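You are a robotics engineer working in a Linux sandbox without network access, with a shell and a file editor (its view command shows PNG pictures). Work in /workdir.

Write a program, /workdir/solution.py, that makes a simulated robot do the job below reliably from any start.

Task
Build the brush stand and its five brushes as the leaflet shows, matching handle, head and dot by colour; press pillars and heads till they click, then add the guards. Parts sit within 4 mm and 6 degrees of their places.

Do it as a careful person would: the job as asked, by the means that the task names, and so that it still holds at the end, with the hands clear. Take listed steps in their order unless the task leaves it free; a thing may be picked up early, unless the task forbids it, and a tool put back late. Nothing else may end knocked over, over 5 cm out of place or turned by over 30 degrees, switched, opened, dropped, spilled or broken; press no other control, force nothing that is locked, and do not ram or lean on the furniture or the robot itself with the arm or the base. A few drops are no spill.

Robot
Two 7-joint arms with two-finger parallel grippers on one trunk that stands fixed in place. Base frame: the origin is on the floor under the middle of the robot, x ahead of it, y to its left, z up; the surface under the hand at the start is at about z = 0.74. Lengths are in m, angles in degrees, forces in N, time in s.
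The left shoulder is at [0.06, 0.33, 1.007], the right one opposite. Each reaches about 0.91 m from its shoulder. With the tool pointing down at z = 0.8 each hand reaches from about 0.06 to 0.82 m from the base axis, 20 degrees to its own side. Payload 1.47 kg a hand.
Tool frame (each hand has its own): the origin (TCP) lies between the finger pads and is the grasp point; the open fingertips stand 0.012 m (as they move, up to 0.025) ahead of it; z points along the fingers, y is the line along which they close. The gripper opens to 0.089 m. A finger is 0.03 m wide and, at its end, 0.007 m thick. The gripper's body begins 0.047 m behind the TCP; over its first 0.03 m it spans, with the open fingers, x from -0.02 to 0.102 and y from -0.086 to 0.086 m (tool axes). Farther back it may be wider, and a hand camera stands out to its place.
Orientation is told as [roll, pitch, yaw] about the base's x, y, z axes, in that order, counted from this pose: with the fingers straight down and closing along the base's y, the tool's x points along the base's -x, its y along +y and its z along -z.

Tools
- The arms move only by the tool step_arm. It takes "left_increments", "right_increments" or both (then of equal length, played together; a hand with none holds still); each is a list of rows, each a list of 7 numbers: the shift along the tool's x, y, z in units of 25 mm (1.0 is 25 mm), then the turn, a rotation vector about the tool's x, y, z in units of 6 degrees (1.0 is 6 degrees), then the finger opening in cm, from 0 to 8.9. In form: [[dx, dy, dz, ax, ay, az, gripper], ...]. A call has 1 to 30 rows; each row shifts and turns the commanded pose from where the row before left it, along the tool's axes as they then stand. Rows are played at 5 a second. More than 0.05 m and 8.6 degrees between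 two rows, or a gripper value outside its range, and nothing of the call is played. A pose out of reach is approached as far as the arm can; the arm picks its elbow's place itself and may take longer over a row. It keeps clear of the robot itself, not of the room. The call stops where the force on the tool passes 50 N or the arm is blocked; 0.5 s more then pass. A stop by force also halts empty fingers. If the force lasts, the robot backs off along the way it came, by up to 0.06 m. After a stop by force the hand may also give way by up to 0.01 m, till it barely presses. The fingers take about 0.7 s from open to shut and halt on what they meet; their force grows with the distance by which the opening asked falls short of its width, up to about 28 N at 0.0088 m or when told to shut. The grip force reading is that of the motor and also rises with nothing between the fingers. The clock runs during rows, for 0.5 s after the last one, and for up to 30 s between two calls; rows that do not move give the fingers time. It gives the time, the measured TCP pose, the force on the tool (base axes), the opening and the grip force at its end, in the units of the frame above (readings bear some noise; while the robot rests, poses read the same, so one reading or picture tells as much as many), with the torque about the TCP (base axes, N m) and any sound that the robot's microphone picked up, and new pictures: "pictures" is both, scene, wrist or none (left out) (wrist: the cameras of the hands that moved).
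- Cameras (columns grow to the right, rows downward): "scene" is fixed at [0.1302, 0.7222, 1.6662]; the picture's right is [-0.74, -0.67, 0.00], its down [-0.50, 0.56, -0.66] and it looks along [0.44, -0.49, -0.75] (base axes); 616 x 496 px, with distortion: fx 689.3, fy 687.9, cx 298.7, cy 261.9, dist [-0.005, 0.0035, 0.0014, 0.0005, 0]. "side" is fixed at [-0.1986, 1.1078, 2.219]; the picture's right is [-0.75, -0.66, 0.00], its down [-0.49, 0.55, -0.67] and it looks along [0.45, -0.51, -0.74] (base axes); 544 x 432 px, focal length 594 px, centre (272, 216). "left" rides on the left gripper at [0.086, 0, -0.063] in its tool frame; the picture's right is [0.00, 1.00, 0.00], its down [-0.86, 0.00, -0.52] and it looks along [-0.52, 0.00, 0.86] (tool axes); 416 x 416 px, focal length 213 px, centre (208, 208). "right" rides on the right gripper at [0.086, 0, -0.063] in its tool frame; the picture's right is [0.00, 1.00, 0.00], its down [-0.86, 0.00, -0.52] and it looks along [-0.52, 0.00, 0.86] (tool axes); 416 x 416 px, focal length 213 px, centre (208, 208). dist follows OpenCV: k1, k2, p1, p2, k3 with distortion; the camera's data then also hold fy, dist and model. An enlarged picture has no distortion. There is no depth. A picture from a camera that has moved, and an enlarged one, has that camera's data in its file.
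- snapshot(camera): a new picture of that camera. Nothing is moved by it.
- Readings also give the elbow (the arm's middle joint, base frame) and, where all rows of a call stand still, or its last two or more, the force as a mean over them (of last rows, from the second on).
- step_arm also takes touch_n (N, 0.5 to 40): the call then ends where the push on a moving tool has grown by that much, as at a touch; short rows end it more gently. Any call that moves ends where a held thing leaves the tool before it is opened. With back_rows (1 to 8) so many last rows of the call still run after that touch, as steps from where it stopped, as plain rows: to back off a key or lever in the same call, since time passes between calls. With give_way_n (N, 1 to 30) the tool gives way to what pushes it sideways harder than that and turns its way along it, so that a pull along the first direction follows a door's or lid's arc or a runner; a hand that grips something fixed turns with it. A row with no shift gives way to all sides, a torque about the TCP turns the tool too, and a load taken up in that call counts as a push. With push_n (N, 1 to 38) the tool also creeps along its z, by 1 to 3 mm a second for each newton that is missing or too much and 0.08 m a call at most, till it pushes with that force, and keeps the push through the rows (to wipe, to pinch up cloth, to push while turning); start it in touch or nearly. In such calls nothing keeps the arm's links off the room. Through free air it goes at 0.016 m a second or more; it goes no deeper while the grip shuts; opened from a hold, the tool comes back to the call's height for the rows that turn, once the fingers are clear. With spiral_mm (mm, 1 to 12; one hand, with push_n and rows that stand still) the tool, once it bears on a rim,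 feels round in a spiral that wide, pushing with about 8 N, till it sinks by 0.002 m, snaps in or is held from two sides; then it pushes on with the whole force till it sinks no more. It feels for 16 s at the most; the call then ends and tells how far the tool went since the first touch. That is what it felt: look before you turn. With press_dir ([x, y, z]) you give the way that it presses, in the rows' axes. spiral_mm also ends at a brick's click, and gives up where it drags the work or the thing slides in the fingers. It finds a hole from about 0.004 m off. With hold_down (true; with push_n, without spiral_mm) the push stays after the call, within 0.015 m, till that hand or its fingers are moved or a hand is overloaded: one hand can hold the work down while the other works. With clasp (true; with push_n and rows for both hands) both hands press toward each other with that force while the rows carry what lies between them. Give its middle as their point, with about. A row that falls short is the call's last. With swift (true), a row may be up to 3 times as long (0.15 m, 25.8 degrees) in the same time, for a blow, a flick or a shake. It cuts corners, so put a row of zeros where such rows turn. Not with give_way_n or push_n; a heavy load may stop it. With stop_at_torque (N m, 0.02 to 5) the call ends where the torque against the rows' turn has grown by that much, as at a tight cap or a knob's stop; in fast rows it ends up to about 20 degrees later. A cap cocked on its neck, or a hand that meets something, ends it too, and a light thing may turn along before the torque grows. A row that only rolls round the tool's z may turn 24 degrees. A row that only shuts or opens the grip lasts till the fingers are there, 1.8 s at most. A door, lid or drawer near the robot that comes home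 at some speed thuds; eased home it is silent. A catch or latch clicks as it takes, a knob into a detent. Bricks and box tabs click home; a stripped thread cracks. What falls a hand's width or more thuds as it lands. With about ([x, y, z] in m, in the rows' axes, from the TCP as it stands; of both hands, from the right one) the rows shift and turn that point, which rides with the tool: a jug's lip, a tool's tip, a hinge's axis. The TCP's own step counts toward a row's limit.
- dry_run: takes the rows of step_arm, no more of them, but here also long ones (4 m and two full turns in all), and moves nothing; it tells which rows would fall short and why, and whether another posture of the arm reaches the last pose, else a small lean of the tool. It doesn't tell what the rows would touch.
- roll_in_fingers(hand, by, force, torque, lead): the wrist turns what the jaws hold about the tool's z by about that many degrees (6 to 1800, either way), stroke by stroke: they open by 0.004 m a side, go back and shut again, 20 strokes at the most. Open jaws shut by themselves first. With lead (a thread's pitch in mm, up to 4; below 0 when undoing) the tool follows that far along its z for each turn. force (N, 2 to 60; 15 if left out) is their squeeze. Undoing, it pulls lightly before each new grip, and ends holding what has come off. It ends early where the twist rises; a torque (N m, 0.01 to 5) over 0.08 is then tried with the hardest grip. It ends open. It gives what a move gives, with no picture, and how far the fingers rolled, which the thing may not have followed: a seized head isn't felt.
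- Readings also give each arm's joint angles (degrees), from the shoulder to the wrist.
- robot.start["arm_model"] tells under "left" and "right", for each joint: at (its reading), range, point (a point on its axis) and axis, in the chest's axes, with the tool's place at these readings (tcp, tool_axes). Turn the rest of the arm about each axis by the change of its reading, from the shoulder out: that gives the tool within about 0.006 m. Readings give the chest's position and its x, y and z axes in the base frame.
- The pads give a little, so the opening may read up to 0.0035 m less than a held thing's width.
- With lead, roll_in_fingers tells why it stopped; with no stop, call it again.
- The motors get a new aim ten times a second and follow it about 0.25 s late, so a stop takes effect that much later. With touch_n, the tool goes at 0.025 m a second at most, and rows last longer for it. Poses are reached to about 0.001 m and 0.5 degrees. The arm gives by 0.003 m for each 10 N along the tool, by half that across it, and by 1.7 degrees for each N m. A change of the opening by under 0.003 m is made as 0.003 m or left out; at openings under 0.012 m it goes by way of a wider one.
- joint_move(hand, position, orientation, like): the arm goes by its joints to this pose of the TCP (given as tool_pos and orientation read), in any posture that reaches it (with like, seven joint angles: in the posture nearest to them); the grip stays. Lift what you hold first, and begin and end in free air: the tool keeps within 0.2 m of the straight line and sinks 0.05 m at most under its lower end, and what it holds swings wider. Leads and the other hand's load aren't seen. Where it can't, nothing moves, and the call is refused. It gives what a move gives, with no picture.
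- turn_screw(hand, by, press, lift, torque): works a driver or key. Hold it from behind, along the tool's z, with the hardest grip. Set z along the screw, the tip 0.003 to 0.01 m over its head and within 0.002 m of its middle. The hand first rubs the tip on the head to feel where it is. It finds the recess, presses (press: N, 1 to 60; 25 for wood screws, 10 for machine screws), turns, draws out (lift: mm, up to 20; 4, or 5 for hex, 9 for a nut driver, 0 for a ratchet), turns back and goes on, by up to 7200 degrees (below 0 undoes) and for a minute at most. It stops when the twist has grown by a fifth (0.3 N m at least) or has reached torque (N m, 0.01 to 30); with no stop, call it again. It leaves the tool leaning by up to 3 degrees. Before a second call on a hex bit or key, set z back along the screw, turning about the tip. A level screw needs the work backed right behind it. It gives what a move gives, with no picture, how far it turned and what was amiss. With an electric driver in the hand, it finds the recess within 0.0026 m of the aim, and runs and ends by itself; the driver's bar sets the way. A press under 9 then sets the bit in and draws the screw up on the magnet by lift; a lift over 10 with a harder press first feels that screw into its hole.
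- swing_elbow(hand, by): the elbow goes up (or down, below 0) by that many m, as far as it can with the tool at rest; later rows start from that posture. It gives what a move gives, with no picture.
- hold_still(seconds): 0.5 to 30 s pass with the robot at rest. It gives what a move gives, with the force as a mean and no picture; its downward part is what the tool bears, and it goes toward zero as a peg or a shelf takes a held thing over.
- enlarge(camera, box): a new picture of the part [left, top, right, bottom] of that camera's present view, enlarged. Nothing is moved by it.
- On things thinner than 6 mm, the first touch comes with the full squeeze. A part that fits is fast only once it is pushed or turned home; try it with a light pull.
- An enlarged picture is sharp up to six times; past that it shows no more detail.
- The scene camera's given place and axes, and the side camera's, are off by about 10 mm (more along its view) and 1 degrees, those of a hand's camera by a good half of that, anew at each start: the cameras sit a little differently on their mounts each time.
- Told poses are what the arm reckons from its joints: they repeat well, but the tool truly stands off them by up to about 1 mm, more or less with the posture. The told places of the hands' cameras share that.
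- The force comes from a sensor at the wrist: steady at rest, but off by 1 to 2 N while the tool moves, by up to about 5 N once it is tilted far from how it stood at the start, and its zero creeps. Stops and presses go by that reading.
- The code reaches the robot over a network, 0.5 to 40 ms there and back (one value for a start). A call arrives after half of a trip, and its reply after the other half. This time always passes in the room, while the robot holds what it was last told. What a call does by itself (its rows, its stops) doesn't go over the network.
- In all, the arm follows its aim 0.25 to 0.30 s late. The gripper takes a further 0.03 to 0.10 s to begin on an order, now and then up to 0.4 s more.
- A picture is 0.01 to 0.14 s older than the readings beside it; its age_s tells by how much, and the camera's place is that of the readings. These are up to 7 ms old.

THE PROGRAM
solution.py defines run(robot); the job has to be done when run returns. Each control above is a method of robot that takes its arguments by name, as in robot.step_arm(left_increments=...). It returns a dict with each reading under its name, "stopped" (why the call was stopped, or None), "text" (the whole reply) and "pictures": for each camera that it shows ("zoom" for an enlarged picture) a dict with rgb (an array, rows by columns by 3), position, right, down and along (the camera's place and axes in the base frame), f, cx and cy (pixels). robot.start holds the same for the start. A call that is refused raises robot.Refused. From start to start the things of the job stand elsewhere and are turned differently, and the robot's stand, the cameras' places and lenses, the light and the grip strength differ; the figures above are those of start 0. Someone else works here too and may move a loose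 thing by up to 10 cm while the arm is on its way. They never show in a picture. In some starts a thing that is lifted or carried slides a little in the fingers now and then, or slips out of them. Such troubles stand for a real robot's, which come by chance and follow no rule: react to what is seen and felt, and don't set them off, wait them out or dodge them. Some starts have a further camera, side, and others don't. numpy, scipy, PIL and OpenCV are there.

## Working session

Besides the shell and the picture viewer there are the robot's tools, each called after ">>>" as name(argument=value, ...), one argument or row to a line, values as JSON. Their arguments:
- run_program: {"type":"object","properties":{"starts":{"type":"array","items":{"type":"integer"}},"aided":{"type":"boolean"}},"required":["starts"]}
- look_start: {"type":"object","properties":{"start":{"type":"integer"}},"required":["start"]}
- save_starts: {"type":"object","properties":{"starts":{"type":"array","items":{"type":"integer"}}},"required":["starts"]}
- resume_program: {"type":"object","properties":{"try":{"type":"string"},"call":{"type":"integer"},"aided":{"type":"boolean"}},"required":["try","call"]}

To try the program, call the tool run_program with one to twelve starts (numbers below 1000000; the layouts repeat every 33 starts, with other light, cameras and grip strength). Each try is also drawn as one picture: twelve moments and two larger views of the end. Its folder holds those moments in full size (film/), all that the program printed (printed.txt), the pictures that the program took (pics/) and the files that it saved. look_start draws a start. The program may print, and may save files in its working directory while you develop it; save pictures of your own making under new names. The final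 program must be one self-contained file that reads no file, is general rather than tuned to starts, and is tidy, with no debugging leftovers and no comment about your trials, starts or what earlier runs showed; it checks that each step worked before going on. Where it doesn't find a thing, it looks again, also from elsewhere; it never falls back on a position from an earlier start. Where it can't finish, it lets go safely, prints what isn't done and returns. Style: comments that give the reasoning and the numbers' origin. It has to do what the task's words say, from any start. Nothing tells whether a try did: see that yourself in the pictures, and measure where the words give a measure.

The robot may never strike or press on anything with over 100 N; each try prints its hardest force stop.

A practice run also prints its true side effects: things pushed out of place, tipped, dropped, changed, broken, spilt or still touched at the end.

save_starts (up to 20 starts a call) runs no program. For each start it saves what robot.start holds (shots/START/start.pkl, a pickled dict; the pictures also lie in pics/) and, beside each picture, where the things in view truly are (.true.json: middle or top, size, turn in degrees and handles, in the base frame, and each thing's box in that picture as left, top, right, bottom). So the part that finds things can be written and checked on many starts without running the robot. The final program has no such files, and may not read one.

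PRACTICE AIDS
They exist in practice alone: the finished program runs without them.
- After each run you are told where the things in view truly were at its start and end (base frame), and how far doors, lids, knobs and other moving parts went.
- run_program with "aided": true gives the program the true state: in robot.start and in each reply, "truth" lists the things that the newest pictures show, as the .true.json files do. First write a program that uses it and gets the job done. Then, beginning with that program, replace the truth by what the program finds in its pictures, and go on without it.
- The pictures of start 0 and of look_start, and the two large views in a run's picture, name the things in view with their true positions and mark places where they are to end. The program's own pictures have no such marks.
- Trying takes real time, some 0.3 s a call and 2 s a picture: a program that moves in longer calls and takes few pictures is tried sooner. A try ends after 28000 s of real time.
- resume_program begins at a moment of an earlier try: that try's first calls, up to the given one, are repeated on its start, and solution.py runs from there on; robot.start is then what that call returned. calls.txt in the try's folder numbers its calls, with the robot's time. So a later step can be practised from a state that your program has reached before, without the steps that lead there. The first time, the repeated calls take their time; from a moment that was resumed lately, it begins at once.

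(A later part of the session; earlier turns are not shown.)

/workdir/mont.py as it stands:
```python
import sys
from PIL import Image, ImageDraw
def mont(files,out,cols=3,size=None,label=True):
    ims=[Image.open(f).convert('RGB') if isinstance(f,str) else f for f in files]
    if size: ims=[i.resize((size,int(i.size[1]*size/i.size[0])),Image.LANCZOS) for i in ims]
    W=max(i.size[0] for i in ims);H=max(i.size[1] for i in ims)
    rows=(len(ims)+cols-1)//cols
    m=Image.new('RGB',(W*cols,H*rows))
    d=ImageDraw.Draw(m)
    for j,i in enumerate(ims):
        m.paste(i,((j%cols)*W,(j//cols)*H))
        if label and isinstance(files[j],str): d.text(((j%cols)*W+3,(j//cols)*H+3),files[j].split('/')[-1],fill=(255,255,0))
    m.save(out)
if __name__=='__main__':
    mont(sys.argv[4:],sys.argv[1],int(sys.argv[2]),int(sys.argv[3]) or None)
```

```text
truly, at the start (base frame, m): brush stand base middle [0.649, 0.136, 0.752], turned -8.0 degrees; holder plate middle [0.678, 0.477, 0.756], turned -74.0 degrees; pink brush handle middle [0.535, 0.436, 0.788], turned -74.0 degrees; clear brush guard middle [0.612, -0.086, 0.764], turned -80.0 degrees; teal brush handle middle [0.564, 0.336, 0.788], turned -74.0 degrees; clear brush guard middle [0.621, -0.137, 0.764], turned -80.0 degrees; yellow brush handle middle [0.507, 0.536, 0.788], turned -74.0 degrees; clear brush guard middle [0.629, -0.188, 0.764], turned -80.0 degrees; purple brush handle middle [0.55, 0.386, 0.788], turned -74.0 degrees; clear brush guard middle [0.638, -0.24, 0.764], turned -80.0 degrees; orange brush handle middle [0.521, 0.486, 0.788], turned -74.0 degrees; clear brush guard middle [0.647, -0.291, 0.764], turned -80.0 degrees; stand pillar middle [0.594, 0.494, 0.766], turned -74.0 degrees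; stand pillar middle [0.616, 0.417, 0.766], turned -74.0 degrees; pink blending brush head middle [0.549, -0.255, 0.767], turned -80.0 degrees; teal flat top brush head middle [0.523, -0.101, 0.762], turned -80.0 degrees
truly, at the end (base frame, m): brush stand base middle [0.649, 0.136, 0.752], turned -8.0 degrees; holder plate middle [0.678, 0.477, 0.756], turned -74.0 degrees; pink brush handle middle [0.535, 0.436, 0.788], turned -74.0 degrees; clear brush guard middle [0.612, -0.086, 0.764], turned -80.0 degrees; teal brush handle middle [0.564, 0.336, 0.788], turned -74.0 degrees; clear brush guard middle [0.621, -0.137, 0.764], turned -80.0 degrees; yellow brush handle middle [0.507, 0.536, 0.788], turned -74.0 degrees; clear brush guard middle [0.629, -0.188, 0.764], turned -80.0 degrees; purple brush handle middle [0.55, 0.386, 0.788], turned -74.0 degrees; clear brush guard middle [0.638, -0.24, 0.764], turned -80.0 degrees; orange brush handle middle [0.521, 0.486, 0.788], turned -74.0 degrees; clear brush guard middle [0.647, -0.291, 0.764], turned -80.0 degrees; stand pillar middle [0.594, 0.494, 0.766], turned -74.0 degrees; stand pillar middle [0.616, 0.417, 0.766], turned -74.0 degrees; pink blending brush head middle [0.549, -0.255, 0.767], turned -80.0 degrees; teal flat top brush head middle [0.523, -0.101, 0.762], turned -80.0 degrees
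joint_move left t 3.9 pos [0.6001, 0.2704, 1.0295] [0.0, 19.9, -179.9] F [-0.5, 0.2, -0.1] w 0.0889 0.1 q [ 17  -2 -10 115  -4  47   9] None [] real 2.2
joint_move right t 7.7 pos [0.6, -0.2705, 1.0299] [-0.1, 19.9, 179.8] F [0.1, 0.3, -0.7] w 0.0889 0.0 q [ 14  -2  -6 115  -4  47   9] None [] real 2.0
step_arm right t 12.8 pos [0.4514, -0.4993, 1.0305] [0.2, 0.2, -179.7] F [0.1, 0.2, 0.0] w 0.0889 0.0 q [  1 -11 -22 118  -4  73 -20] None [] real 1.7
step_arm left t 14.0 pos [0.5533, 0.1674, 1.0049] [-0.2, 20.0, 161.8] F [0.0, 0.0, 0.4] w 0.0889 0.0 q [ 23  -5  -4 123  -1  42   1] None [] real 1.0
step_arm left t 16.5 pos [0.5962, 0.1863, 0.9034] [-19.0, 6.7, 90.4] F [-0.2, 0.1, 0.4] w 0.0889 0.1 q [ 13   9   2 124   2  26 -76] None [] real 1.3
step_arm left t 19.1 pos [0.5552, 0.1675, 0.8882] [0.1, 24.8, 162.2] F [0.1, 0.2, 0.0] w 0.0889 0.1 q [ 22   4  -4 137   1  14   0] None [] real 1.8
step_arm left t 21.6 pos [0.5766, 0.1263, 0.9031] [18.9, 6.5, -127.3] F [0.0, 0.2, 0.1] w 0.0889 0.0 q [ 30   9  -8 124   1  27  73] None [] real 1.7
step_arm left t 25.4 pos [0.4496, 0.4988, 1.03] [-0.1, 0.4, -179.9] F [0.0, 0.0, 0.1] w 0.0889 0.1 q [ 13 -13 -33 118  -7  73 -17] None [] real 2.4
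step_arm left t 26.9 pos [0.4499, 0.5004, 1.0302] [0.2, 0.0, -179.9] F [-0.3, -0.1, -0.1] w 0.0889 0.1 q [ 13 -12 -33 117  -7  73 -18] None [] real 1.1
step_arm right t 30.5 pos [0.5721, 0.0736, 1.0058] [0.1, 19.9, -141.8] F [1.0, -0.3, -0.3] w 0.0889 0.0 q [30 20 10 91 -5 49  3] None [] real 2.2
step_arm right t 33.1 pos [0.5766, 0.1209, 0.9039] [-19.1, 6.7, 147.4] F [-0.1, -0.2, -0.3] w 0.0889 0.1 q [43 32 -2 91  0 37 73] None [] real 1.5
step_arm right t 36.4 pos [0.5703, 0.073, 0.8868] [-0.2, 25.0, -141.8] F [0.2, -0.4, -0.6] w 0.0889 0.0 q [ 27  26  12 107 -11  23   8] None [] real 2.3
step_arm right t 39.0 pos [0.617, 0.0704, 0.9039] [18.9, 6.4, -70.2] F [0.4, -0.2, -0.5] w 0.0889 0.1 q [ 14  35  27  90 -22  40 -60] None [] real 1.8
step_arm right t 43.7 pos [0.4479, -0.4988, 1.0277] [-0.3, -0.1, 179.9] F [0.2, -0.2, -0.1] w 0.0889 0.0 q [-23 -10  -1 118   0  73 -23] None [] real 3.4

start 15: the program ran to its end; ended at 39 s after 36 calls; force stops 0; side effects: none; picture: runs/012_start15/film.png
truly, at the start (base frame, m): brush stand base middle [0.762, 0.061, 0.752], turned 162.0 degrees; holder plate middle [0.845, 0.338, 0.756], turned -100.0 degrees; pink brush handle middle [0.699, 0.363, 0.788], turned -100.0 degrees; clear brush guard middle [0.739, -0.109, 0.764], turned -80.0 degrees; teal brush handle middle [0.681, 0.261, 0.788], turned -100.0 degrees; clear brush guard middle [0.748, -0.16, 0.764], turned -80.0 degrees; yellow brush handle middle [0.717, 0.466, 0.788], turned -100.0 degrees; clear brush guard middle [0.757, -0.211, 0.764], turned -80.0 degrees; purple brush handle middle [0.69, 0.312, 0.788], turned -100.0 degrees; clear brush guard middle [0.767, -0.263, 0.764], turned -80.0 degrees; orange brush handle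 middle [0.708, 0.414, 0.788], turned -100.0 degrees; clear brush guard middle [0.776, -0.314, 0.764], turned -80.0 degrees; stand pillar middle [0.777, 0.39, 0.766], turned -100.0 degrees; stand pillar middle [0.763, 0.311, 0.766], turned -100.0 degrees; pink blending brush head middle [0.678, -0.279, 0.767], turned -80.0 degrees; teal flat top brush head middle [0.65, -0.125, 0.762], turned -80.0 degrees
truly, at the end (base frame, m): brush stand base middle [0.762, 0.061, 0.752], turned 162.0 degrees; holder plate middle [0.845, 0.338, 0.756], turned -100.0 degrees; pink brush handle middle [0.699, 0.363, 0.788], turned -100.0 degrees; clear brush guard middle [0.739, -0.109, 0.764], turned -80.0 degrees; teal brush handle middle [0.681, 0.261, 0.788], turned -100.0 degrees; clear brush guard middle [0.748, -0.16, 0.764], turned -80.0 degrees; yellow brush handle middle [0.717, 0.466, 0.788], turned -100.0 degrees; clear brush guard middle [0.757, -0.211, 0.764], turned -80.0 degrees; purple brush handle middle [0.69, 0.312, 0.788], turned -100.0 degrees; clear brush guard middle [0.767, -0.263, 0.764], turned -80.0 degrees; orange brush handle middle [0.708, 0.414, 0.788], turned -100.0 degrees; clear brush guard middle [0.776, -0.314, 0.764], turned -80.0 degrees; stand pillar middle [0.777, 0.39, 0.766], turned -100.0 degrees; stand pillar middle [0.763, 0.311, 0.766], turned -100.0 degrees; pink blending brush head middle [0.678, -0.279, 0.767], turned -80.0 degrees; teal flat top brush head middle [0.65, -0.125, 0.762], turned -80.0 degrees
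joint_move left t 3.3 pos [0.6004, 0.2695, 1.0296] [0.2, 20.0, 179.9] F [0.0, 0.1, 0.1] w 0.0888 0.1 q [  6  -2   1 115  -3  47   9] None [] real 2.7
joint_move right t 6.7 pos [0.5997, -0.2695, 1.0297] [0.1, 20.2, -179.7] F [-0.3, 0.2, -0.2] w 0.0888 0.0 q [ -2  -2   9 116  -3  46   8] None [] real 2.4
step_arm right t 10.5 pos [0.4492, -0.5003, 1.0305] [-0.4, -0.1, 179.6] F [0.2, 0.1, -0.2] w 0.0888 0.0 q [-14 -10  -9 117  -1  73 -22] None [] real 1.6
step_arm left t 12.2 pos [0.6681, 0.097, 1.0037] [-0.1, 19.9, 159.0] F [-0.2, 0.0, -0.4] w 0.0888 0.1 q [13 20  9 92 -4 48  3] None [] real 1.1
step_arm left t 14.8 pos [0.7122, 0.115, 0.904] [-19.0, 6.5, 87.9] F [-0.3, 0.3, -0.3] w 0.0888 0.1 q [  3  34  19  90 -15  39 -64] None [] real 2.1
step_arm left t 17.3 pos [0.6696, 0.0973, 0.8882] [0.4, 24.8, 159.3] F [-0.3, -0.2, 0.3] w 0.0888 0.2 q [ 16  25   5 106  -4  24   2] None [] real 1.8
step_arm left t 19.9 pos [0.6884, 0.0528, 0.9035] [19.1, 7.0, -129.8] F [0.2, -0.1, -0.1] w 0.0888 0.1 q [ 32  32 -10  90   7  37  69] None [] real 1.7
step_arm left t 23.4 pos [0.4498, 0.5003, 1.0308] [0.2, 0.0, 179.7] F [0.0, -0.2, 0.4] w 0.0888 0.1 q [  4 -11 -25 117  -5  73 -20] None [] real 2.5
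step_arm left t 24.1 pos [0.4498, 0.5005, 1.0295] [0.1, 0.0, -179.6] F [0.0, -0.2, 0.1] w 0.0888 0.0 q [  4 -11 -25 118  -5  73 -19] None [] real 1.0
step_arm right t 27.4 pos [0.6735, 0.0113, 1.004] [0.2, 19.9, -151.1] F [-0.1, -0.5, 0.3] w 0.0888 0.2 q [ 18  32  15  75 -10  55   6] None [] real 2.2
step_arm right t 29.9 pos [0.6883, 0.0577, 0.9036] [-18.9, 6.7, 138.4] F [0.1, -0.5, 0.0] w 0.0888 0.1 q [31 43  1 72 -2 45 74] None [] real 1.4
step_arm right t 32.4 pos [0.6747, 0.0131, 0.888] [0.2, 25.2, -150.8] F [-0.3, 0.1, -0.3] w 0.0888 0.0 q [ 17  35  14  92 -16  29  10] None [] real 1.5
step_arm right t 34.9 pos [0.7207, 0.0003, 0.9033] [18.6, 6.8, -79.8] F [-0.3, 0.0, -0.2] w 0.0888 0.1 q [  8  47  28  70 -26  48 -60] None [] real 1.4
step_arm right t 38.6 pos [0.4486, -0.4993, 1.0287] [-0.1, -0.1, 179.7] F [0.1, 0.6, -0.1] w 0.0888 0.0 q [-34 -11   9 118   2  73 -25] None [] real 2.3

start 19: the program ran to its end; ended at 42 s after 36 calls; force stops 0; side effects: none; picture: runs/012_start19/film.png
truly, at the start (base frame, m): brush stand base middle [0.759, -0.065, 0.752], turned -10.0 degrees; holder plate middle [0.817, 0.166, 0.756], turned -97.0 degrees; pink brush handle middle [0.67, 0.183, 0.788], turned -97.0 degrees; clear brush guard middle [0.741, -0.277, 0.764], turned -91.0 degrees; teal brush handle middle [0.659, 0.08, 0.788], turned -97.0 degrees; clear brush guard middle [0.74, -0.329, 0.764], turned -91.0 degrees; yellow brush handle middle [0.682, 0.287, 0.788], turned -97.0 degrees; clear brush guard middle [0.74, -0.381, 0.764], turned -91.0 degrees; purple brush handle middle [0.664, 0.132, 0.788], turned -97.0 degrees; clear brush guard middle [0.739, -0.433, 0.764], turned -91.0 degrees; orange brush handle middle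 [0.676, 0.235, 0.788], turned -97.0 degrees; clear brush guard middle [0.739, -0.485, 0.764], turned -91.0 degrees; stand pillar middle [0.747, 0.215, 0.766], turned -97.0 degrees; stand pillar middle [0.737, 0.135, 0.766], turned -97.0 degrees; pink blending brush head middle [0.649, -0.432, 0.767], turned -91.0 degrees; teal flat top brush head middle [0.651, -0.276, 0.762], turned -91.0 degrees
truly, at the end (base frame, m): brush stand base middle [0.759, -0.065, 0.752], turned -10.0 degrees; holder plate middle [0.817, 0.166, 0.756], turned -97.0 degrees; pink brush handle middle [0.67, 0.183, 0.788], turned -97.0 degrees; clear brush guard middle [0.741, -0.277, 0.764], turned -91.0 degrees; teal brush handle middle [0.659, 0.08, 0.788], turned -97.0 degrees; clear brush guard middle [0.74, -0.329, 0.764], turned -91.0 degrees; yellow brush handle middle [0.682, 0.287, 0.788], turned -97.0 degrees; clear brush guard middle [0.74, -0.381, 0.764], turned -91.0 degrees; purple brush handle middle [0.664, 0.132, 0.788], turned -97.0 degrees; clear brush guard middle [0.739, -0.433, 0.764], turned -91.0 degrees; orange brush handle middle [0.676, 0.235, 0.788], turned -97.0 degrees; clear brush guard middle [0.739, -0.485, 0.764], turned -91.0 degrees; stand pillar middle [0.747, 0.215, 0.766], turned -97.0 degrees; stand pillar middle [0.737, 0.135, 0.766], turned -97.0 degrees; pink blending brush head middle [0.649, -0.432, 0.767], turned -91.0 degrees; teal flat top brush head middle [0.651, -0.276, 0.762], turned -91.0 degrees
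joint_move left t 4.0 pos [0.6003, 0.2702, 1.03] [-0.2, 20.0, -180.0] F [-0.2, 0.5, 0.5] w 0.0888 0.0 q [ 17  -2 -10 115  -4  47  10] None [] real 2.8
joint_move right t 7.1 pos [0.6004, -0.2696, 1.03] [0.2, 19.7, -179.7] F [-0.1, 0.1, 0.4] w 0.0888 0.1 q [ -2  -2   9 115  -3  47   9] None [] real 2.2
step_arm right t 12.4 pos [0.4492, -0.4987, 1.0285] [0.0, 0.4, 179.7] F [0.0, 0.7, 0.0] w 0.0888 0.0 q [-14 -11  -8 118  -2  72 -22] None [] real 1.6
step_arm left t 14.6 pos [0.6721, -0.0153, 1.0071] [-0.1, 20.3, 150.6] F [0.6, 0.7, 0.7] w 0.0888 0.0 q [28 31  2 75 -2 54  1] None [] real 1.5
step_arm left t 17.3 pos [0.7169, -0.0046, 0.9033] [-18.6, 6.7, 79.3] F [0.0, 0.6, 0.1] w 0.0888 0.1 q [ 17  44  15  72 -12  46 -67] None [] real 1.6
step_arm left t 19.8 pos [0.6716, -0.017, 0.887] [0.4, 25.3, 150.9] F [-0.1, 0.7, 0.3] w 0.0888 0.1 q [29 34  1 92  0 28  0] None [] real 1.4
step_arm left t 22.3 pos [0.6864, -0.0601, 0.9034] [18.6, 7.0, -138.5] F [0.4, 0.3, 0.4] w 0.0888 0.1 q [ 41  44 -14  71  11  46  67] None [] real 1.5
step_arm left t 26.3 pos [0.4506, 0.5007, 1.0281] [0.5, 0.0, 179.7] F [0.4, -0.1, 0.2] w 0.0888 0.1 q [ 17 -13 -37 117  -8  73 -18] None [] real 2.3
step_arm left t 27.0 pos [0.4497, 0.4999, 1.0299] [-0.2, 0.1, -179.8] F [-0.3, 0.1, 0.0] w 0.0888 0.1 q [ 17 -13 -36 118  -8  73 -16] None [] real 0.6
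step_arm right t 30.1 pos [0.6644, -0.1001, 1.0058] [-0.4, 19.7, -159.3] F [0.0, 0.5, 0.1] w 0.0888 0.0 q [10 19 13 93 -5 49  3] None [] real 1.8
step_arm right t 33.4 pos [0.6852, -0.0607, 0.903] [-18.9, 6.8, 129.7] F [-0.1, -0.1, 0.4] w 0.0888 0.0 q [24 31  0 92 -2 37 74] None [] real 1.8
step_arm right t 35.9 pos [0.6675, -0.1006, 0.8881] [0.3, 25.4, -159.0] F [0.2, 0.0, 0.5] w 0.0888 0.1 q [  8  25  13 108 -13  23   9] None [] real 1.7
step_arm right t 38.5 pos [0.7077, -0.1173, 0.9039] [18.8, 6.8, -88.3] F [0.0, 0.0, 0.2] w 0.0888 0.0 q [ -5  34  28  91 -22  40 -60] None [] real 1.7
step_arm right t 42.4 pos [0.4507, -0.4998, 1.0305] [0.0, -0.3, -179.9] F [0.1, -0.2, 0.2] w 0.0888 0.0 q [-32 -10   8 117   1  73 -25] None [] real 2.2

start 20: the program ran to its end; ended at 40 s after 36 calls; force stops 0; side effects: none; picture: runs/012_start20/film.png
truly, at the start (base frame, m): brush stand base middle [0.607, 0.091, 0.752], turned 81.0 degrees; holder plate middle [0.818, 0.398, 0.756], turned -88.0 degrees; pink brush handle middle [0.67, 0.392, 0.788], turned -88.0 degrees; clear brush guard middle [0.751, -0.117, 0.764], turned -89.0 degrees; teal brush handle middle [0.674, 0.289, 0.788], turned -88.0 degrees; clear brush guard middle [0.751, -0.169, 0.764], turned -89.0 degrees; yellow brush handle middle [0.667, 0.496, 0.788], turned -88.0 degrees; clear brush guard middle [0.752, -0.221, 0.764], turned -89.0 degrees; purple brush handle middle [0.672, 0.341, 0.788], turned -88.0 degrees; clear brush guard middle [0.752, -0.273, 0.764], turned -89.0 degrees; orange brush handle middle [0.668, 0.444, 0.788], turned -88.0 degrees; clear brush guard middle [0.753, -0.325, 0.764], turned -89.0 degrees; stand pillar middle [0.741, 0.435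, 0.766], turned -88.0 degrees; stand pillar middle [0.744, 0.355, 0.766], turned -88.0 degrees; pink blending brush head middle [0.662, -0.273, 0.767], turned -89.0 degrees; teal flat top brush head middle [0.661, -0.117, 0.762], turned -89.0 degrees
truly, at the end (base frame, m): brush stand base middle [0.607, 0.091, 0.752], turned 81.0 degrees; holder plate middle [0.818, 0.398, 0.756], turned -88.0 degrees; pink brush handle middle [0.67, 0.392, 0.788], turned -88.0 degrees; clear brush guard middle [0.751, -0.117, 0.764], turned -89.0 degrees; teal brush handle middle [0.674, 0.289, 0.788], turned -88.0 degrees; clear brush guard middle [0.751, -0.169, 0.764], turned -89.0 degrees; yellow brush handle middle [0.667, 0.496, 0.788], turned -88.0 degrees; clear brush guard middle [0.752, -0.221, 0.764], turned -89.0 degrees; purple brush handle middle [0.672, 0.341, 0.788], turned -88.0 degrees; clear brush guard middle [0.752, -0.273, 0.764], turned -89.0 degrees; orange brush handle middle [0.668, 0.444, 0.788], turned -88.0 degrees; clear brush guard middle [0.753, -0.325, 0.764], turned -89.0 degrees; stand pillar middle [0.741, 0.435, 0.766], turned -88.0 degrees; stand pillar middle [0.744, 0.355, 0.766], turned -88.0 degrees; pink blending brush head middle [0.662, -0.273, 0.767], turned -89.0 degrees; teal flat top brush head middle [0.661, -0.117, 0.762], turned -89.0 degrees
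joint_move left t 3.2 pos [0.5998, 0.2696, 1.0303] [-0.1, 20.0, -179.8] F [0.3, -0.5, 0.1] w 0.0888 0.1 q [  9  -2  -2 115  -4  47  10] None [] real 2.3
joint_move right t 6.9 pos [0.6, -0.2703, 1.0293] [-0.1, 20.0, 179.9] F [0.1, -0.2, 0.0] w 0.0888 0.1 q [  7  -2   0 115  -3  47   9] None [] real 2.4
step_arm right t 11.6 pos [0.4506, -0.4992, 1.0307] [-0.1, 0.1, 179.8] F [0.0, 0.1, 0.2] w 0.0888 0.0 q [ -6 -11 -16 117  -3  73 -21] None [] real 2.2
step_arm left t 13.2 pos [0.5142, 0.1317, 1.005] [0.2, 20.1, 156.1] F [0.2, -0.2, 0.1] w 0.0888 0.1 q [ 18 -10   5 128   2  42  -2] None [] real 1.4
step_arm left t 15.7 pos [0.5597, 0.1474, 0.9038] [-19.0, 6.6, 85.2] F [0.5, -0.4, 0.3] w 0.0888 0.2 q [ 18   5   2 130   2  25 -76] None [] real 1.8
step_arm left t 18.2 pos [0.5156, 0.1303, 0.8872] [0.4, 24.9, 156.7] F [0.2, -0.3, -0.3] w 0.0888 0.0 q [ 22   0   2 142   1  13   0] None [] real 1.8
step_arm left t 20.7 pos [0.5335, 0.0878, 0.9038] [18.5, 7.0, -132.6] F [0.3, -0.5, 0.0] w 0.0888 0.0 q [ 26   5   2 129  -4  26  77] None [] real 1.6
step_arm left t 23.6 pos [0.4488, 0.501, 1.0282] [0.2, 0.2, -180.0] F [-0.1, -0.7, 0.0] w 0.0888 0.0 q [  9 -12 -30 118  -6  73 -18] None [] real 1.9
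step_arm left t 24.4 pos [0.4508, 0.4995, 1.0302] [0.1, 0.2, -179.9] F [0.4, -0.2, -0.1] w 0.0888 0.1 q [ 10 -12 -30 118  -6  73 -18] None [] real 0.5
step_arm right t 28.7 pos [0.5244, 0.0289, 1.0031] [-0.2, 19.9, -142.4] F [-0.2, -0.2, 0.3] w 0.0888 0.0 q [ 25   8  13 109  -2  44   2] None [] real 2.2
step_arm right t 31.2 pos [0.5352, 0.0757, 0.904] [-18.7, 6.9, 146.6] F [-0.2, 0.2, 0.3] w 0.0888 0.0 q [ 37  21   4 108  -5  32  76] None [] real 1.5
step_arm right t 33.7 pos [0.5282, 0.0309, 0.8879] [0.1, 25.1, -142.1] F [0.0, -0.2, 0.4] w 0.0888 0.0 q [ 21  16  16 122 -12  18   8] None [] real 1.3
step_arm right t 36.3 pos [0.5742, 0.0251, 0.9027] [18.7, 6.9, -71.4] F [0.3, -0.1, 0.3] w 0.0888 0.0 q [  6  24  30 107 -18  33 -61] None [] real 1.5
step_arm right t 40.0 pos [0.4478, -0.4996, 1.0308] [0.0, 0.0, 179.9] F [0.1, -0.2, 0.1] w 0.0888 0.1 q [-27 -11   3 118   1  73 -24] None [] real 2.2

start 25: the program ran to its end; ended at 41 s after 36 calls; force stops 0; side effects: none; picture: runs/012_start25/film.png
truly, at the start (base frame, m): brush stand base middle [0.68, 0.097, 0.752], turned 174.0 degrees; holder plate middle [0.772, 0.43, 0.756], turned -76.0 degrees; pink brush handle middle [0.629, 0.393, 0.788], turned -76.0 degrees; clear brush guard middle [0.728, -0.072, 0.764], turned -98.0 degrees; teal brush handle middle [0.654, 0.293, 0.788], turned -76.0 degrees; clear brush guard middle [0.721, -0.123, 0.764], turned -98.0 degrees; yellow brush handle middle [0.603, 0.494, 0.788], turned -76.0 degrees; clear brush guard middle [0.714, -0.175, 0.764], turned -98.0 degrees; purple brush handle middle [0.642, 0.343, 0.788], turned -76.0 degrees; clear brush guard middle [0.706, -0.226, 0.764], turned -98.0 degrees; orange brush handle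 middle [0.616, 0.444, 0.788], turned -76.0 degrees; clear brush guard middle [0.699, -0.278, 0.764], turned -98.0 degrees; stand pillar middle [0.688, 0.45, 0.766], turned -76.0 degrees; stand pillar middle [0.708, 0.373, 0.766], turned -76.0 degrees; pink blending brush head middle [0.617, -0.214, 0.767], turned -98.0 degrees; teal flat top brush head middle [0.639, -0.059, 0.762], turned -98.0 degrees
truly, at the end (base frame, m): brush stand base middle [0.68, 0.097, 0.752], turned 174.0 degrees; holder plate middle [0.772, 0.43, 0.756], turned -76.0 degrees; pink brush handle middle [0.629, 0.393, 0.788], turned -76.0 degrees; clear brush guard middle [0.728, -0.072, 0.764], turned -98.0 degrees; teal brush handle middle [0.654, 0.293, 0.788], turned -76.0 degrees; clear brush guard middle [0.721, -0.123, 0.764], turned -98.0 degrees; yellow brush handle middle [0.603, 0.494, 0.788], turned -76.0 degrees; clear brush guard middle [0.714, -0.175, 0.764], turned -98.0 degrees; purple brush handle middle [0.642, 0.343, 0.788], turned -76.0 degrees; clear brush guard middle [0.706, -0.226, 0.764], turned -98.0 degrees; orange brush handle middle [0.616, 0.444, 0.788], turned -76.0 degrees; clear brush guard middle [0.699, -0.278, 0.764], turned -98.0 degrees; stand pillar middle [0.688, 0.45, 0.766], turned -76.0 degrees; stand pillar middle [0.708, 0.373, 0.766], turned -76.0 degrees; pink blending brush head middle [0.617, -0.214, 0.767], turned -98.0 degrees; teal flat top brush head middle [0.639, -0.059, 0.762], turned -98.0 degrees
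joint_move left t 3.4 pos [0.6003, 0.27, 1.0301] [-0.2, 20.1, 179.8] F [0.2, 0.1, 0.0] w 0.0888 0.1 q [ 13  -2  -6 115  -4  47   9] None [] real 2.0
joint_move right t 7.1 pos [0.5998, -0.2702, 1.03] [-0.1, 19.8, 179.9] F [0.6, 0.0, 0.1] w 0.0888 0.0 q [  7  -2   0 115  -3  47   9] None [] real 2.2
step_arm right t 11.0 pos [0.4499, -0.4999, 1.0296] [0.1, 0.3, -179.7] F [0.1, 0.0, 0.6] w 0.0888 0.0 q [ -5 -11 -17 118  -3  72 -21] None [] real 1.2
step_arm left t 12.5 pos [0.5856, 0.1319, 1.006] [0.1, 19.9, 159.3] F [-0.1, 0.1, -0.1] w 0.0888 0.1 q [ 20   3   1 114   0  43   0] None [] real 0.8
step_arm left t 15.0 pos [0.6291, 0.1499, 0.9031] [-19.2, 6.9, 88.1] F [0.1, 0.0, 0.1] w 0.0888 0.1 q [ 11  16   6 115  -1  29 -73] None [] real 1.4
step_arm left t 17.7 pos [0.5867, 0.1322, 0.8872] [-0.1, 24.9, 159.6] F [0.0, 0.1, -0.3] w 0.0888 0.0 q [ 25  11  -4 128   2  16  -1] None [] real 1.7
step_arm left t 20.2 pos [0.6068, 0.0903, 0.9037] [18.6, 6.5, -129.5] F [0.2, 0.2, -0.5] w 0.0888 0.0 q [ 38  17 -14 114   6  30  70] None [] real 1.6
step_arm left t 23.3 pos [0.4497, 0.4997, 1.0301] [0.1, 0.4, 179.8] F [0.3, -0.1, 0.2] w 0.0888 0.0 q [ 13 -13 -34 118  -7  73 -18] None [] real 1.9
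step_arm left t 24.0 pos [0.451, 0.5, 1.0304] [-0.2, -0.3, 179.9] F [-0.1, 0.1, -0.1] w 0.0888 0.0 q [ 13 -12 -34 117  -7  73 -18] None [] real 0.6
step_arm right t 28.4 pos [0.5991, 0.0396, 1.0064] [-0.1, 19.7, -145.6] F [-0.1, 0.0, 0.4] w 0.0888 0.0 q [27 21  8 91 -4 49  2] None [] real 2.5
step_arm right t 30.9 pos [0.6078, 0.0855, 0.9044] [-19.4, 6.9, 143.3] F [0.2, 0.0, 0.5] w 0.0888 0.1 q [40 32 -4 90  2 37 72] None [] real 1.6
step_arm right t 34.2 pos [0.5979, 0.0418, 0.8863] [-0.2, 24.8, -145.6] F [0.7, -0.1, 0.6] w 0.0888 0.0 q [ 25  26  10 106 -10  24   7] None [] real 1.9
step_arm right t 37.5 pos [0.6442, 0.0337, 0.9044] [19.0, 6.7, -74.3] F [0.2, 0.5, 0.4] w 0.0888 0.0 q [ 12  35  25  89 -20  40 -61] None [] real 2.3
step_arm right t 41.2 pos [0.4508, -0.5007, 1.0297] [0.0, 0.0, -179.9] F [0.8, 0.4, 0.1] w 0.0888 0.0 q [-23 -10  -1 117   0  73 -24] None [] real 2.5

start 27: the program ran to its end; ended at 41 s after 36 calls; force stops 0; side effects: none; picture: runs/012_start27/film.png
truly, at the start (base frame, m): brush stand base middle [0.753, 0.004, 0.752], turned -30.0 degrees; holder plate middle [0.819, 0.247, 0.756], turned -97.0 degrees; pink brush handle middle [0.672, 0.265, 0.788], turned -97.0 degrees; clear brush guard middle [0.77, -0.227, 0.764], turned -96.0 degrees; teal brush handle middle [0.659, 0.162, 0.788], turned -97.0 degrees; clear brush guard middle [0.764, -0.279, 0.764], turned -96.0 degrees; yellow brush handle middle [0.685, 0.369, 0.788], turned -97.0 degrees; clear brush guard middle [0.758, -0.33, 0.764], turned -96.0 degrees; purple brush handle middle [0.665, 0.214, 0.788], turned -97.0 degrees; clear brush guard middle [0.752, -0.382, 0.764], turned -96.0 degrees; orange brush handle middle [0.678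, 0.317, 0.788], turned -97.0 degrees; clear brush guard middle [0.746, -0.434, 0.764], turned -96.0 degrees; stand pillar middle [0.748, 0.296, 0.766], turned -97.0 degrees; stand pillar middle [0.738, 0.217, 0.766], turned -97.0 degrees; pink blending brush head middle [0.663, -0.372, 0.767], turned -96.0 degrees; teal flat top brush head middle [0.68, -0.217, 0.762], turned -96.0 degrees
truly, at the end (base frame, m): brush stand base middle [0.753, 0.004, 0.752], turned -30.0 degrees; holder plate middle [0.819, 0.247, 0.756], turned -97.0 degrees; pink brush handle middle [0.672, 0.265, 0.788], turned -97.0 degrees; clear brush guard middle [0.77, -0.227, 0.764], turned -96.0 degrees; teal brush handle middle [0.659, 0.162, 0.788], turned -97.0 degrees; clear brush guard middle [0.764, -0.279, 0.764], turned -96.0 degrees; yellow brush handle middle [0.685, 0.369, 0.788], turned -97.0 degrees; clear brush guard middle [0.758, -0.33, 0.764], turned -96.0 degrees; purple brush handle middle [0.665, 0.214, 0.788], turned -97.0 degrees; clear brush guard middle [0.752, -0.382, 0.764], turned -96.0 degrees; orange brush handle middle [0.678, 0.317, 0.788], turned -97.0 degrees; clear brush guard middle [0.746, -0.434, 0.764], turned -96.0 degrees; stand pillar middle [0.748, 0.296, 0.766], turned -97.0 degrees; stand pillar middle [0.738, 0.217, 0.766], turned -97.0 degrees; pink blending brush head middle [0.663, -0.372, 0.767], turned -96.0 degrees; teal flat top brush head middle [0.68, -0.217, 0.762], turned -96.0 degrees
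joint_move left t 3.3 pos [0.6001, 0.27, 1.0302] [0.1, 19.9, 179.9] F [0.6, 0.1, 0.2] w 0.0889 0.1 q [ -1  -2   8 115  -3  47   8] None [] real 2.2
joint_move right t 6.6 pos [0.5998, -0.2696, 1.0303] [-0.1, 20.0, -179.8] F [-0.2, 0.1, 0.0] w 0.0889 0.1 q [ -4  -2  11 115  -2  47   8] None [] real 2.4
step_arm right t 10.7 pos [0.4484, -0.4999, 1.0302] [-0.1, 0.1, 179.9] F [0.1, 0.4, -0.2] w 0.0889 0.0 q [-16 -11  -7 118  -1  73 -22] None [] real 1.2
step_arm left t 12.4 pos [0.6621, 0.0461, 1.0042] [-0.1, 19.9, 154.9] F [0.2, 0.5, 0.8] w 0.0889 0.0 q [12 24 17 87 -9 50  6] None [] real 1.1
step_arm left t 14.9 pos [0.7077, 0.0619, 0.9048] [-18.9, 6.8, 83.7] F [0.2, -0.1, 0.5] w 0.0889 0.0 q [  2  38  26  85 -21  42 -61] None [] real 1.4
step_arm left t 17.4 pos [0.6626, 0.0463, 0.887] [-0.2, 25.2, 154.8] F [0.2, 0.2, 0.6] w 0.0889 0.1 q [ 15  28  11 103 -11  24   8] None [] real 1.6
step_arm left t 19.9 pos [0.6788, 0.0024, 0.9026] [18.6, 6.4, -134.2] F [0.0, 0.0, -0.1] w 0.0889 0.0 q [31 35 -3 85  2 40 72] None [] real 1.6
step_arm left t 23.6 pos [0.4502, 0.501, 1.0291] [0.4, 0.3, 179.9] F [-0.2, 0.2, 0.4] w 0.0889 0.0 q [ -2 -11 -20 118  -4  72 -21] None [] real 2.1
step_arm left t 24.3 pos [0.4506, 0.4997, 1.0296] [-0.4, 0.2, 180.0] F [0.0, 0.3, 0.0] w 0.0889 0.0 q [ -2 -11 -20 118  -4  72 -20] None [] real 0.5
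step_arm right t 28.2 pos [0.6629, -0.0408, 1.0055] [-0.3, 20.0, -154.4] F [-0.1, -0.1, 0.2] w 0.0889 0.1 q [13 24 16 86 -8 50  5] None [] real 2.2
step_arm right t 31.5 pos [0.6794, 0.0053, 0.9026] [-18.6, 7.1, 134.8] F [0.1, 0.0, -0.1] w 0.0889 0.0 q [28 36  2 84 -4 40 75] None [] real 1.9
step_arm right t 34.1 pos [0.6636, -0.0392, 0.8876] [-0.1, 25.3, -154.2] F [0.3, -0.2, 0.1] w 0.0889 0.1 q [ 12  29  16 102 -15  25  10] None [] real 1.6
step_arm right t 36.6 pos [0.7081, -0.054, 0.9024] [18.6, 6.7, -83.5] F [0.1, 0.1, 0.1] w 0.0889 0.1 q [  1  40  30  83 -25  43 -58] None [] real 1.6
step_arm right t 40.9 pos [0.4509, -0.4997, 1.0284] [-0.2, -0.1, -179.9] F [0.0, -0.2, 0.2] w 0.0889 0.0 q [-35 -10  10 118   2  73 -25] None [] real 2.7

start 31: the program ran to its end; ended at 42 s after 36 calls; force stops 0; side effects: none; picture: runs/012_start31/film.png
truly, at the start (base frame, m): brush stand base middle [0.709, 0.104, 0.752], turned 143.0 degrees; holder plate middle [0.816, 0.412, 0.756], turned -86.0 degrees; pink brush handle middle [0.668, 0.401, 0.788], turned -86.0 degrees; clear brush guard middle [0.761, -0.066, 0.764], turned -90.0 degrees; teal brush handle middle [0.676, 0.297, 0.788], turned -86.0 degrees; clear brush guard middle [0.762, -0.118, 0.764], turned -90.0 degrees; yellow brush handle middle [0.661, 0.504, 0.788], turned -86.0 degrees; clear brush guard middle [0.762, -0.17, 0.764], turned -90.0 degrees; purple brush handle middle [0.672, 0.349, 0.788], turned -86.0 degrees; clear brush guard middle [0.763, -0.222, 0.764], turned -90.0 degrees; orange brush handle middle [0.665, 0.452, 0.788], turned -86.0 degrees; clear brush guard middle [0.763, -0.274, 0.764], turned -90.0 degrees; stand pillar middle [0.737, 0.446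, 0.766], turned -86.0 degrees; stand pillar middle [0.743, 0.366, 0.766], turned -86.0 degrees; pink blending brush head middle [0.673, -0.223, 0.767], turned -90.0 degrees; teal flat top brush head middle [0.671, -0.067, 0.762], turned -90.0 degrees
truly, at the end (base frame, m): brush stand base middle [0.709, 0.104, 0.752], turned 143.0 degrees; holder plate middle [0.816, 0.412, 0.756], turned -86.0 degrees; pink brush handle middle [0.668, 0.401, 0.788], turned -86.0 degrees; clear brush guard middle [0.761, -0.066, 0.764], turned -90.0 degrees; teal brush handle middle [0.676, 0.297, 0.788], turned -86.0 degrees; clear brush guard middle [0.762, -0.118, 0.764], turned -90.0 degrees; yellow brush handle middle [0.661, 0.504, 0.788], turned -86.0 degrees; clear brush guard middle [0.762, -0.17, 0.764], turned -90.0 degrees; purple brush handle middle [0.672, 0.349, 0.788], turned -86.0 degrees; clear brush guard middle [0.763, -0.222, 0.764], turned -90.0 degrees; orange brush handle middle [0.665, 0.452, 0.788], turned -86.0 degrees; clear brush guard middle [0.763, -0.274, 0.764], turned -90.0 degrees; stand pillar middle [0.737, 0.446, 0.766], turned -86.0 degrees; stand pillar middle [0.743, 0.366, 0.766], turned -86.0 degrees; pink blending brush head middle [0.673, -0.223, 0.767], turned -90.0 degrees; teal flat top brush head middle [0.671, -0.067, 0.762], turned -90.0 degrees
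joint_move left t 3.7 pos [0.5999, 0.2695, 1.03] [0.0, 19.8, 179.8] F [-0.1, 0.0, 0.5] w 0.0887 0.2 q [  2  -2   5 115  -3  47   9] None [] real 2.8
joint_move right t 7.0 pos [0.6006, -0.2694, 1.0302] [0.1, 20.2, 179.9] F [-0.2, 0.4, 0.1] w 0.0887 0.0 q [ -1  -2   8 115  -3  46   9] None [] real 2.5
step_arm right t 12.1 pos [0.4507, -0.5007, 1.0304] [0.0, -0.2, -179.8] F [-0.2, 0.1, 0.0] w 0.0887 0.1 q [-13 -10 -10 117  -2  73 -22] None [] real 2.0
step_arm left t 13.5 pos [0.6144, 0.1369, 1.0049] [-0.2, 19.9, 160.8] F [0.3, -0.1, 0.9] w 0.0887 0.1 q [  8   8  12 108  -2  44   2] None [] real 1.5
step_arm left t 16.0 pos [0.6573, 0.1559, 0.9035] [-19.1, 6.8, 89.4] F [0.1, -0.3, 0.5] w 0.0887 0.1 q [ -1  21  18 109  -9  31 -67] None [] real 2.0
step_arm left t 18.6 pos [0.615, 0.137, 0.8868] [0.1, 25.1, 161.4] F [0.3, -0.3, 0.7] w 0.0887 0.1 q [ 15  15   4 123  -4  18   3] None [] real 1.6
step_arm left t 21.2 pos [0.6359, 0.0947, 0.904] [18.7, 6.9, -128.5] F [-0.1, -0.5, 0.7] w 0.0887 0.0 q [ 30  20  -8 108   3  32  71] None [] real 1.8
step_arm left t 24.4 pos [0.4495, 0.5005, 1.029] [0.5, -0.1, 180.0] F [0.5, 0.3, 0.3] w 0.0887 0.0 q [  4 -11 -25 117  -4  73 -20] None [] real 2.0
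step_arm left t 25.1 pos [0.4495, 0.5004, 1.0292] [-0.1, 0.1, -179.9] F [0.0, 0.0, 0.1] w 0.0887 0.1 q [  4 -12 -25 118  -5  73 -19] None [] real 0.7
step_arm right t 29.5 pos [0.6254, 0.0462, 1.0067] [-0.2, 20.1, -146.3] F [0.1, -0.1, -0.1] w 0.0887 0.1 q [ 20  26  18  83 -10  52   6] None [] real 2.7
step_arm right t 32.8 pos [0.6361, 0.0951, 0.9034] [-18.8, 6.9, 142.7] F [0.0, -0.1, 0.0] w 0.0887 0.0 q [34 38  3 80 -4 42 75] None [] real 1.8
step_arm right t 35.5 pos [0.6259, 0.0487, 0.8874] [0.0, 25.1, -145.9] F [0.0, 0.1, -0.2] w 0.0887 0.0 q [ 19  31  17  98 -17  27  11] None [] real 1.5
step_arm right t 38.0 pos [0.6725, 0.0402, 0.9032] [18.6, 6.9, -75.2] F [-0.1, 0.1, 0.0] w 0.0887 0.1 q [  9  42  31  79 -27  45 -58] None [] real 1.3
step_arm right t 41.8 pos [0.4464, -0.4995, 1.0294] [0.1, 0.1, 179.8] F [-0.2, -0.2, 0.3] w 0.0887 0.0 q [-34 -11  10 118   2  72 -25] None [] real 2.0
```

```bash
cd /workdir; ls runs; python3 mont.py tmp/a.png 6 312 $(for d in runs/01[2-9]_* runs/02[0-3]_*; do echo $d/left_s.png $d/right_s.png; done)
```

```text
002_start1
004_start0
005_start0
006_start2
007_start2
008_start2
009_start29
010_start2
011_start2
012_start1
012_start10
012_start11
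012_start14
012_start15
012_start19
012_start20
012_start25
012_start27
012_start31
012_start5
012_start9Traceback (most recent call last):
  File "/workdir/mont.py", line 15, in <module>
    mont(sys.argv[4:],sys.argv[1],int(sys.argv[2]),int(sys.argv[3]) or None)
    ~~~~^^^^^^^^^^^^^^^^^^^^^^^^^^^^^^^^^^^^^^^^^^^^^^^^^^^^^^^^^^^^^^^^^^^^
  File "/workdir/mont.py", line 4, in mont
    ims=[Image.open(f).convert('RGB') if isinstance(f,str) else f for f in files]
         ~~~~~~~~~~^^^
    fp = builtins.open(filename, "rb")
FileNotFoundError: [Errno 2] No such file or directory: 'runs/02[0-3]_*/left_s.png'
```

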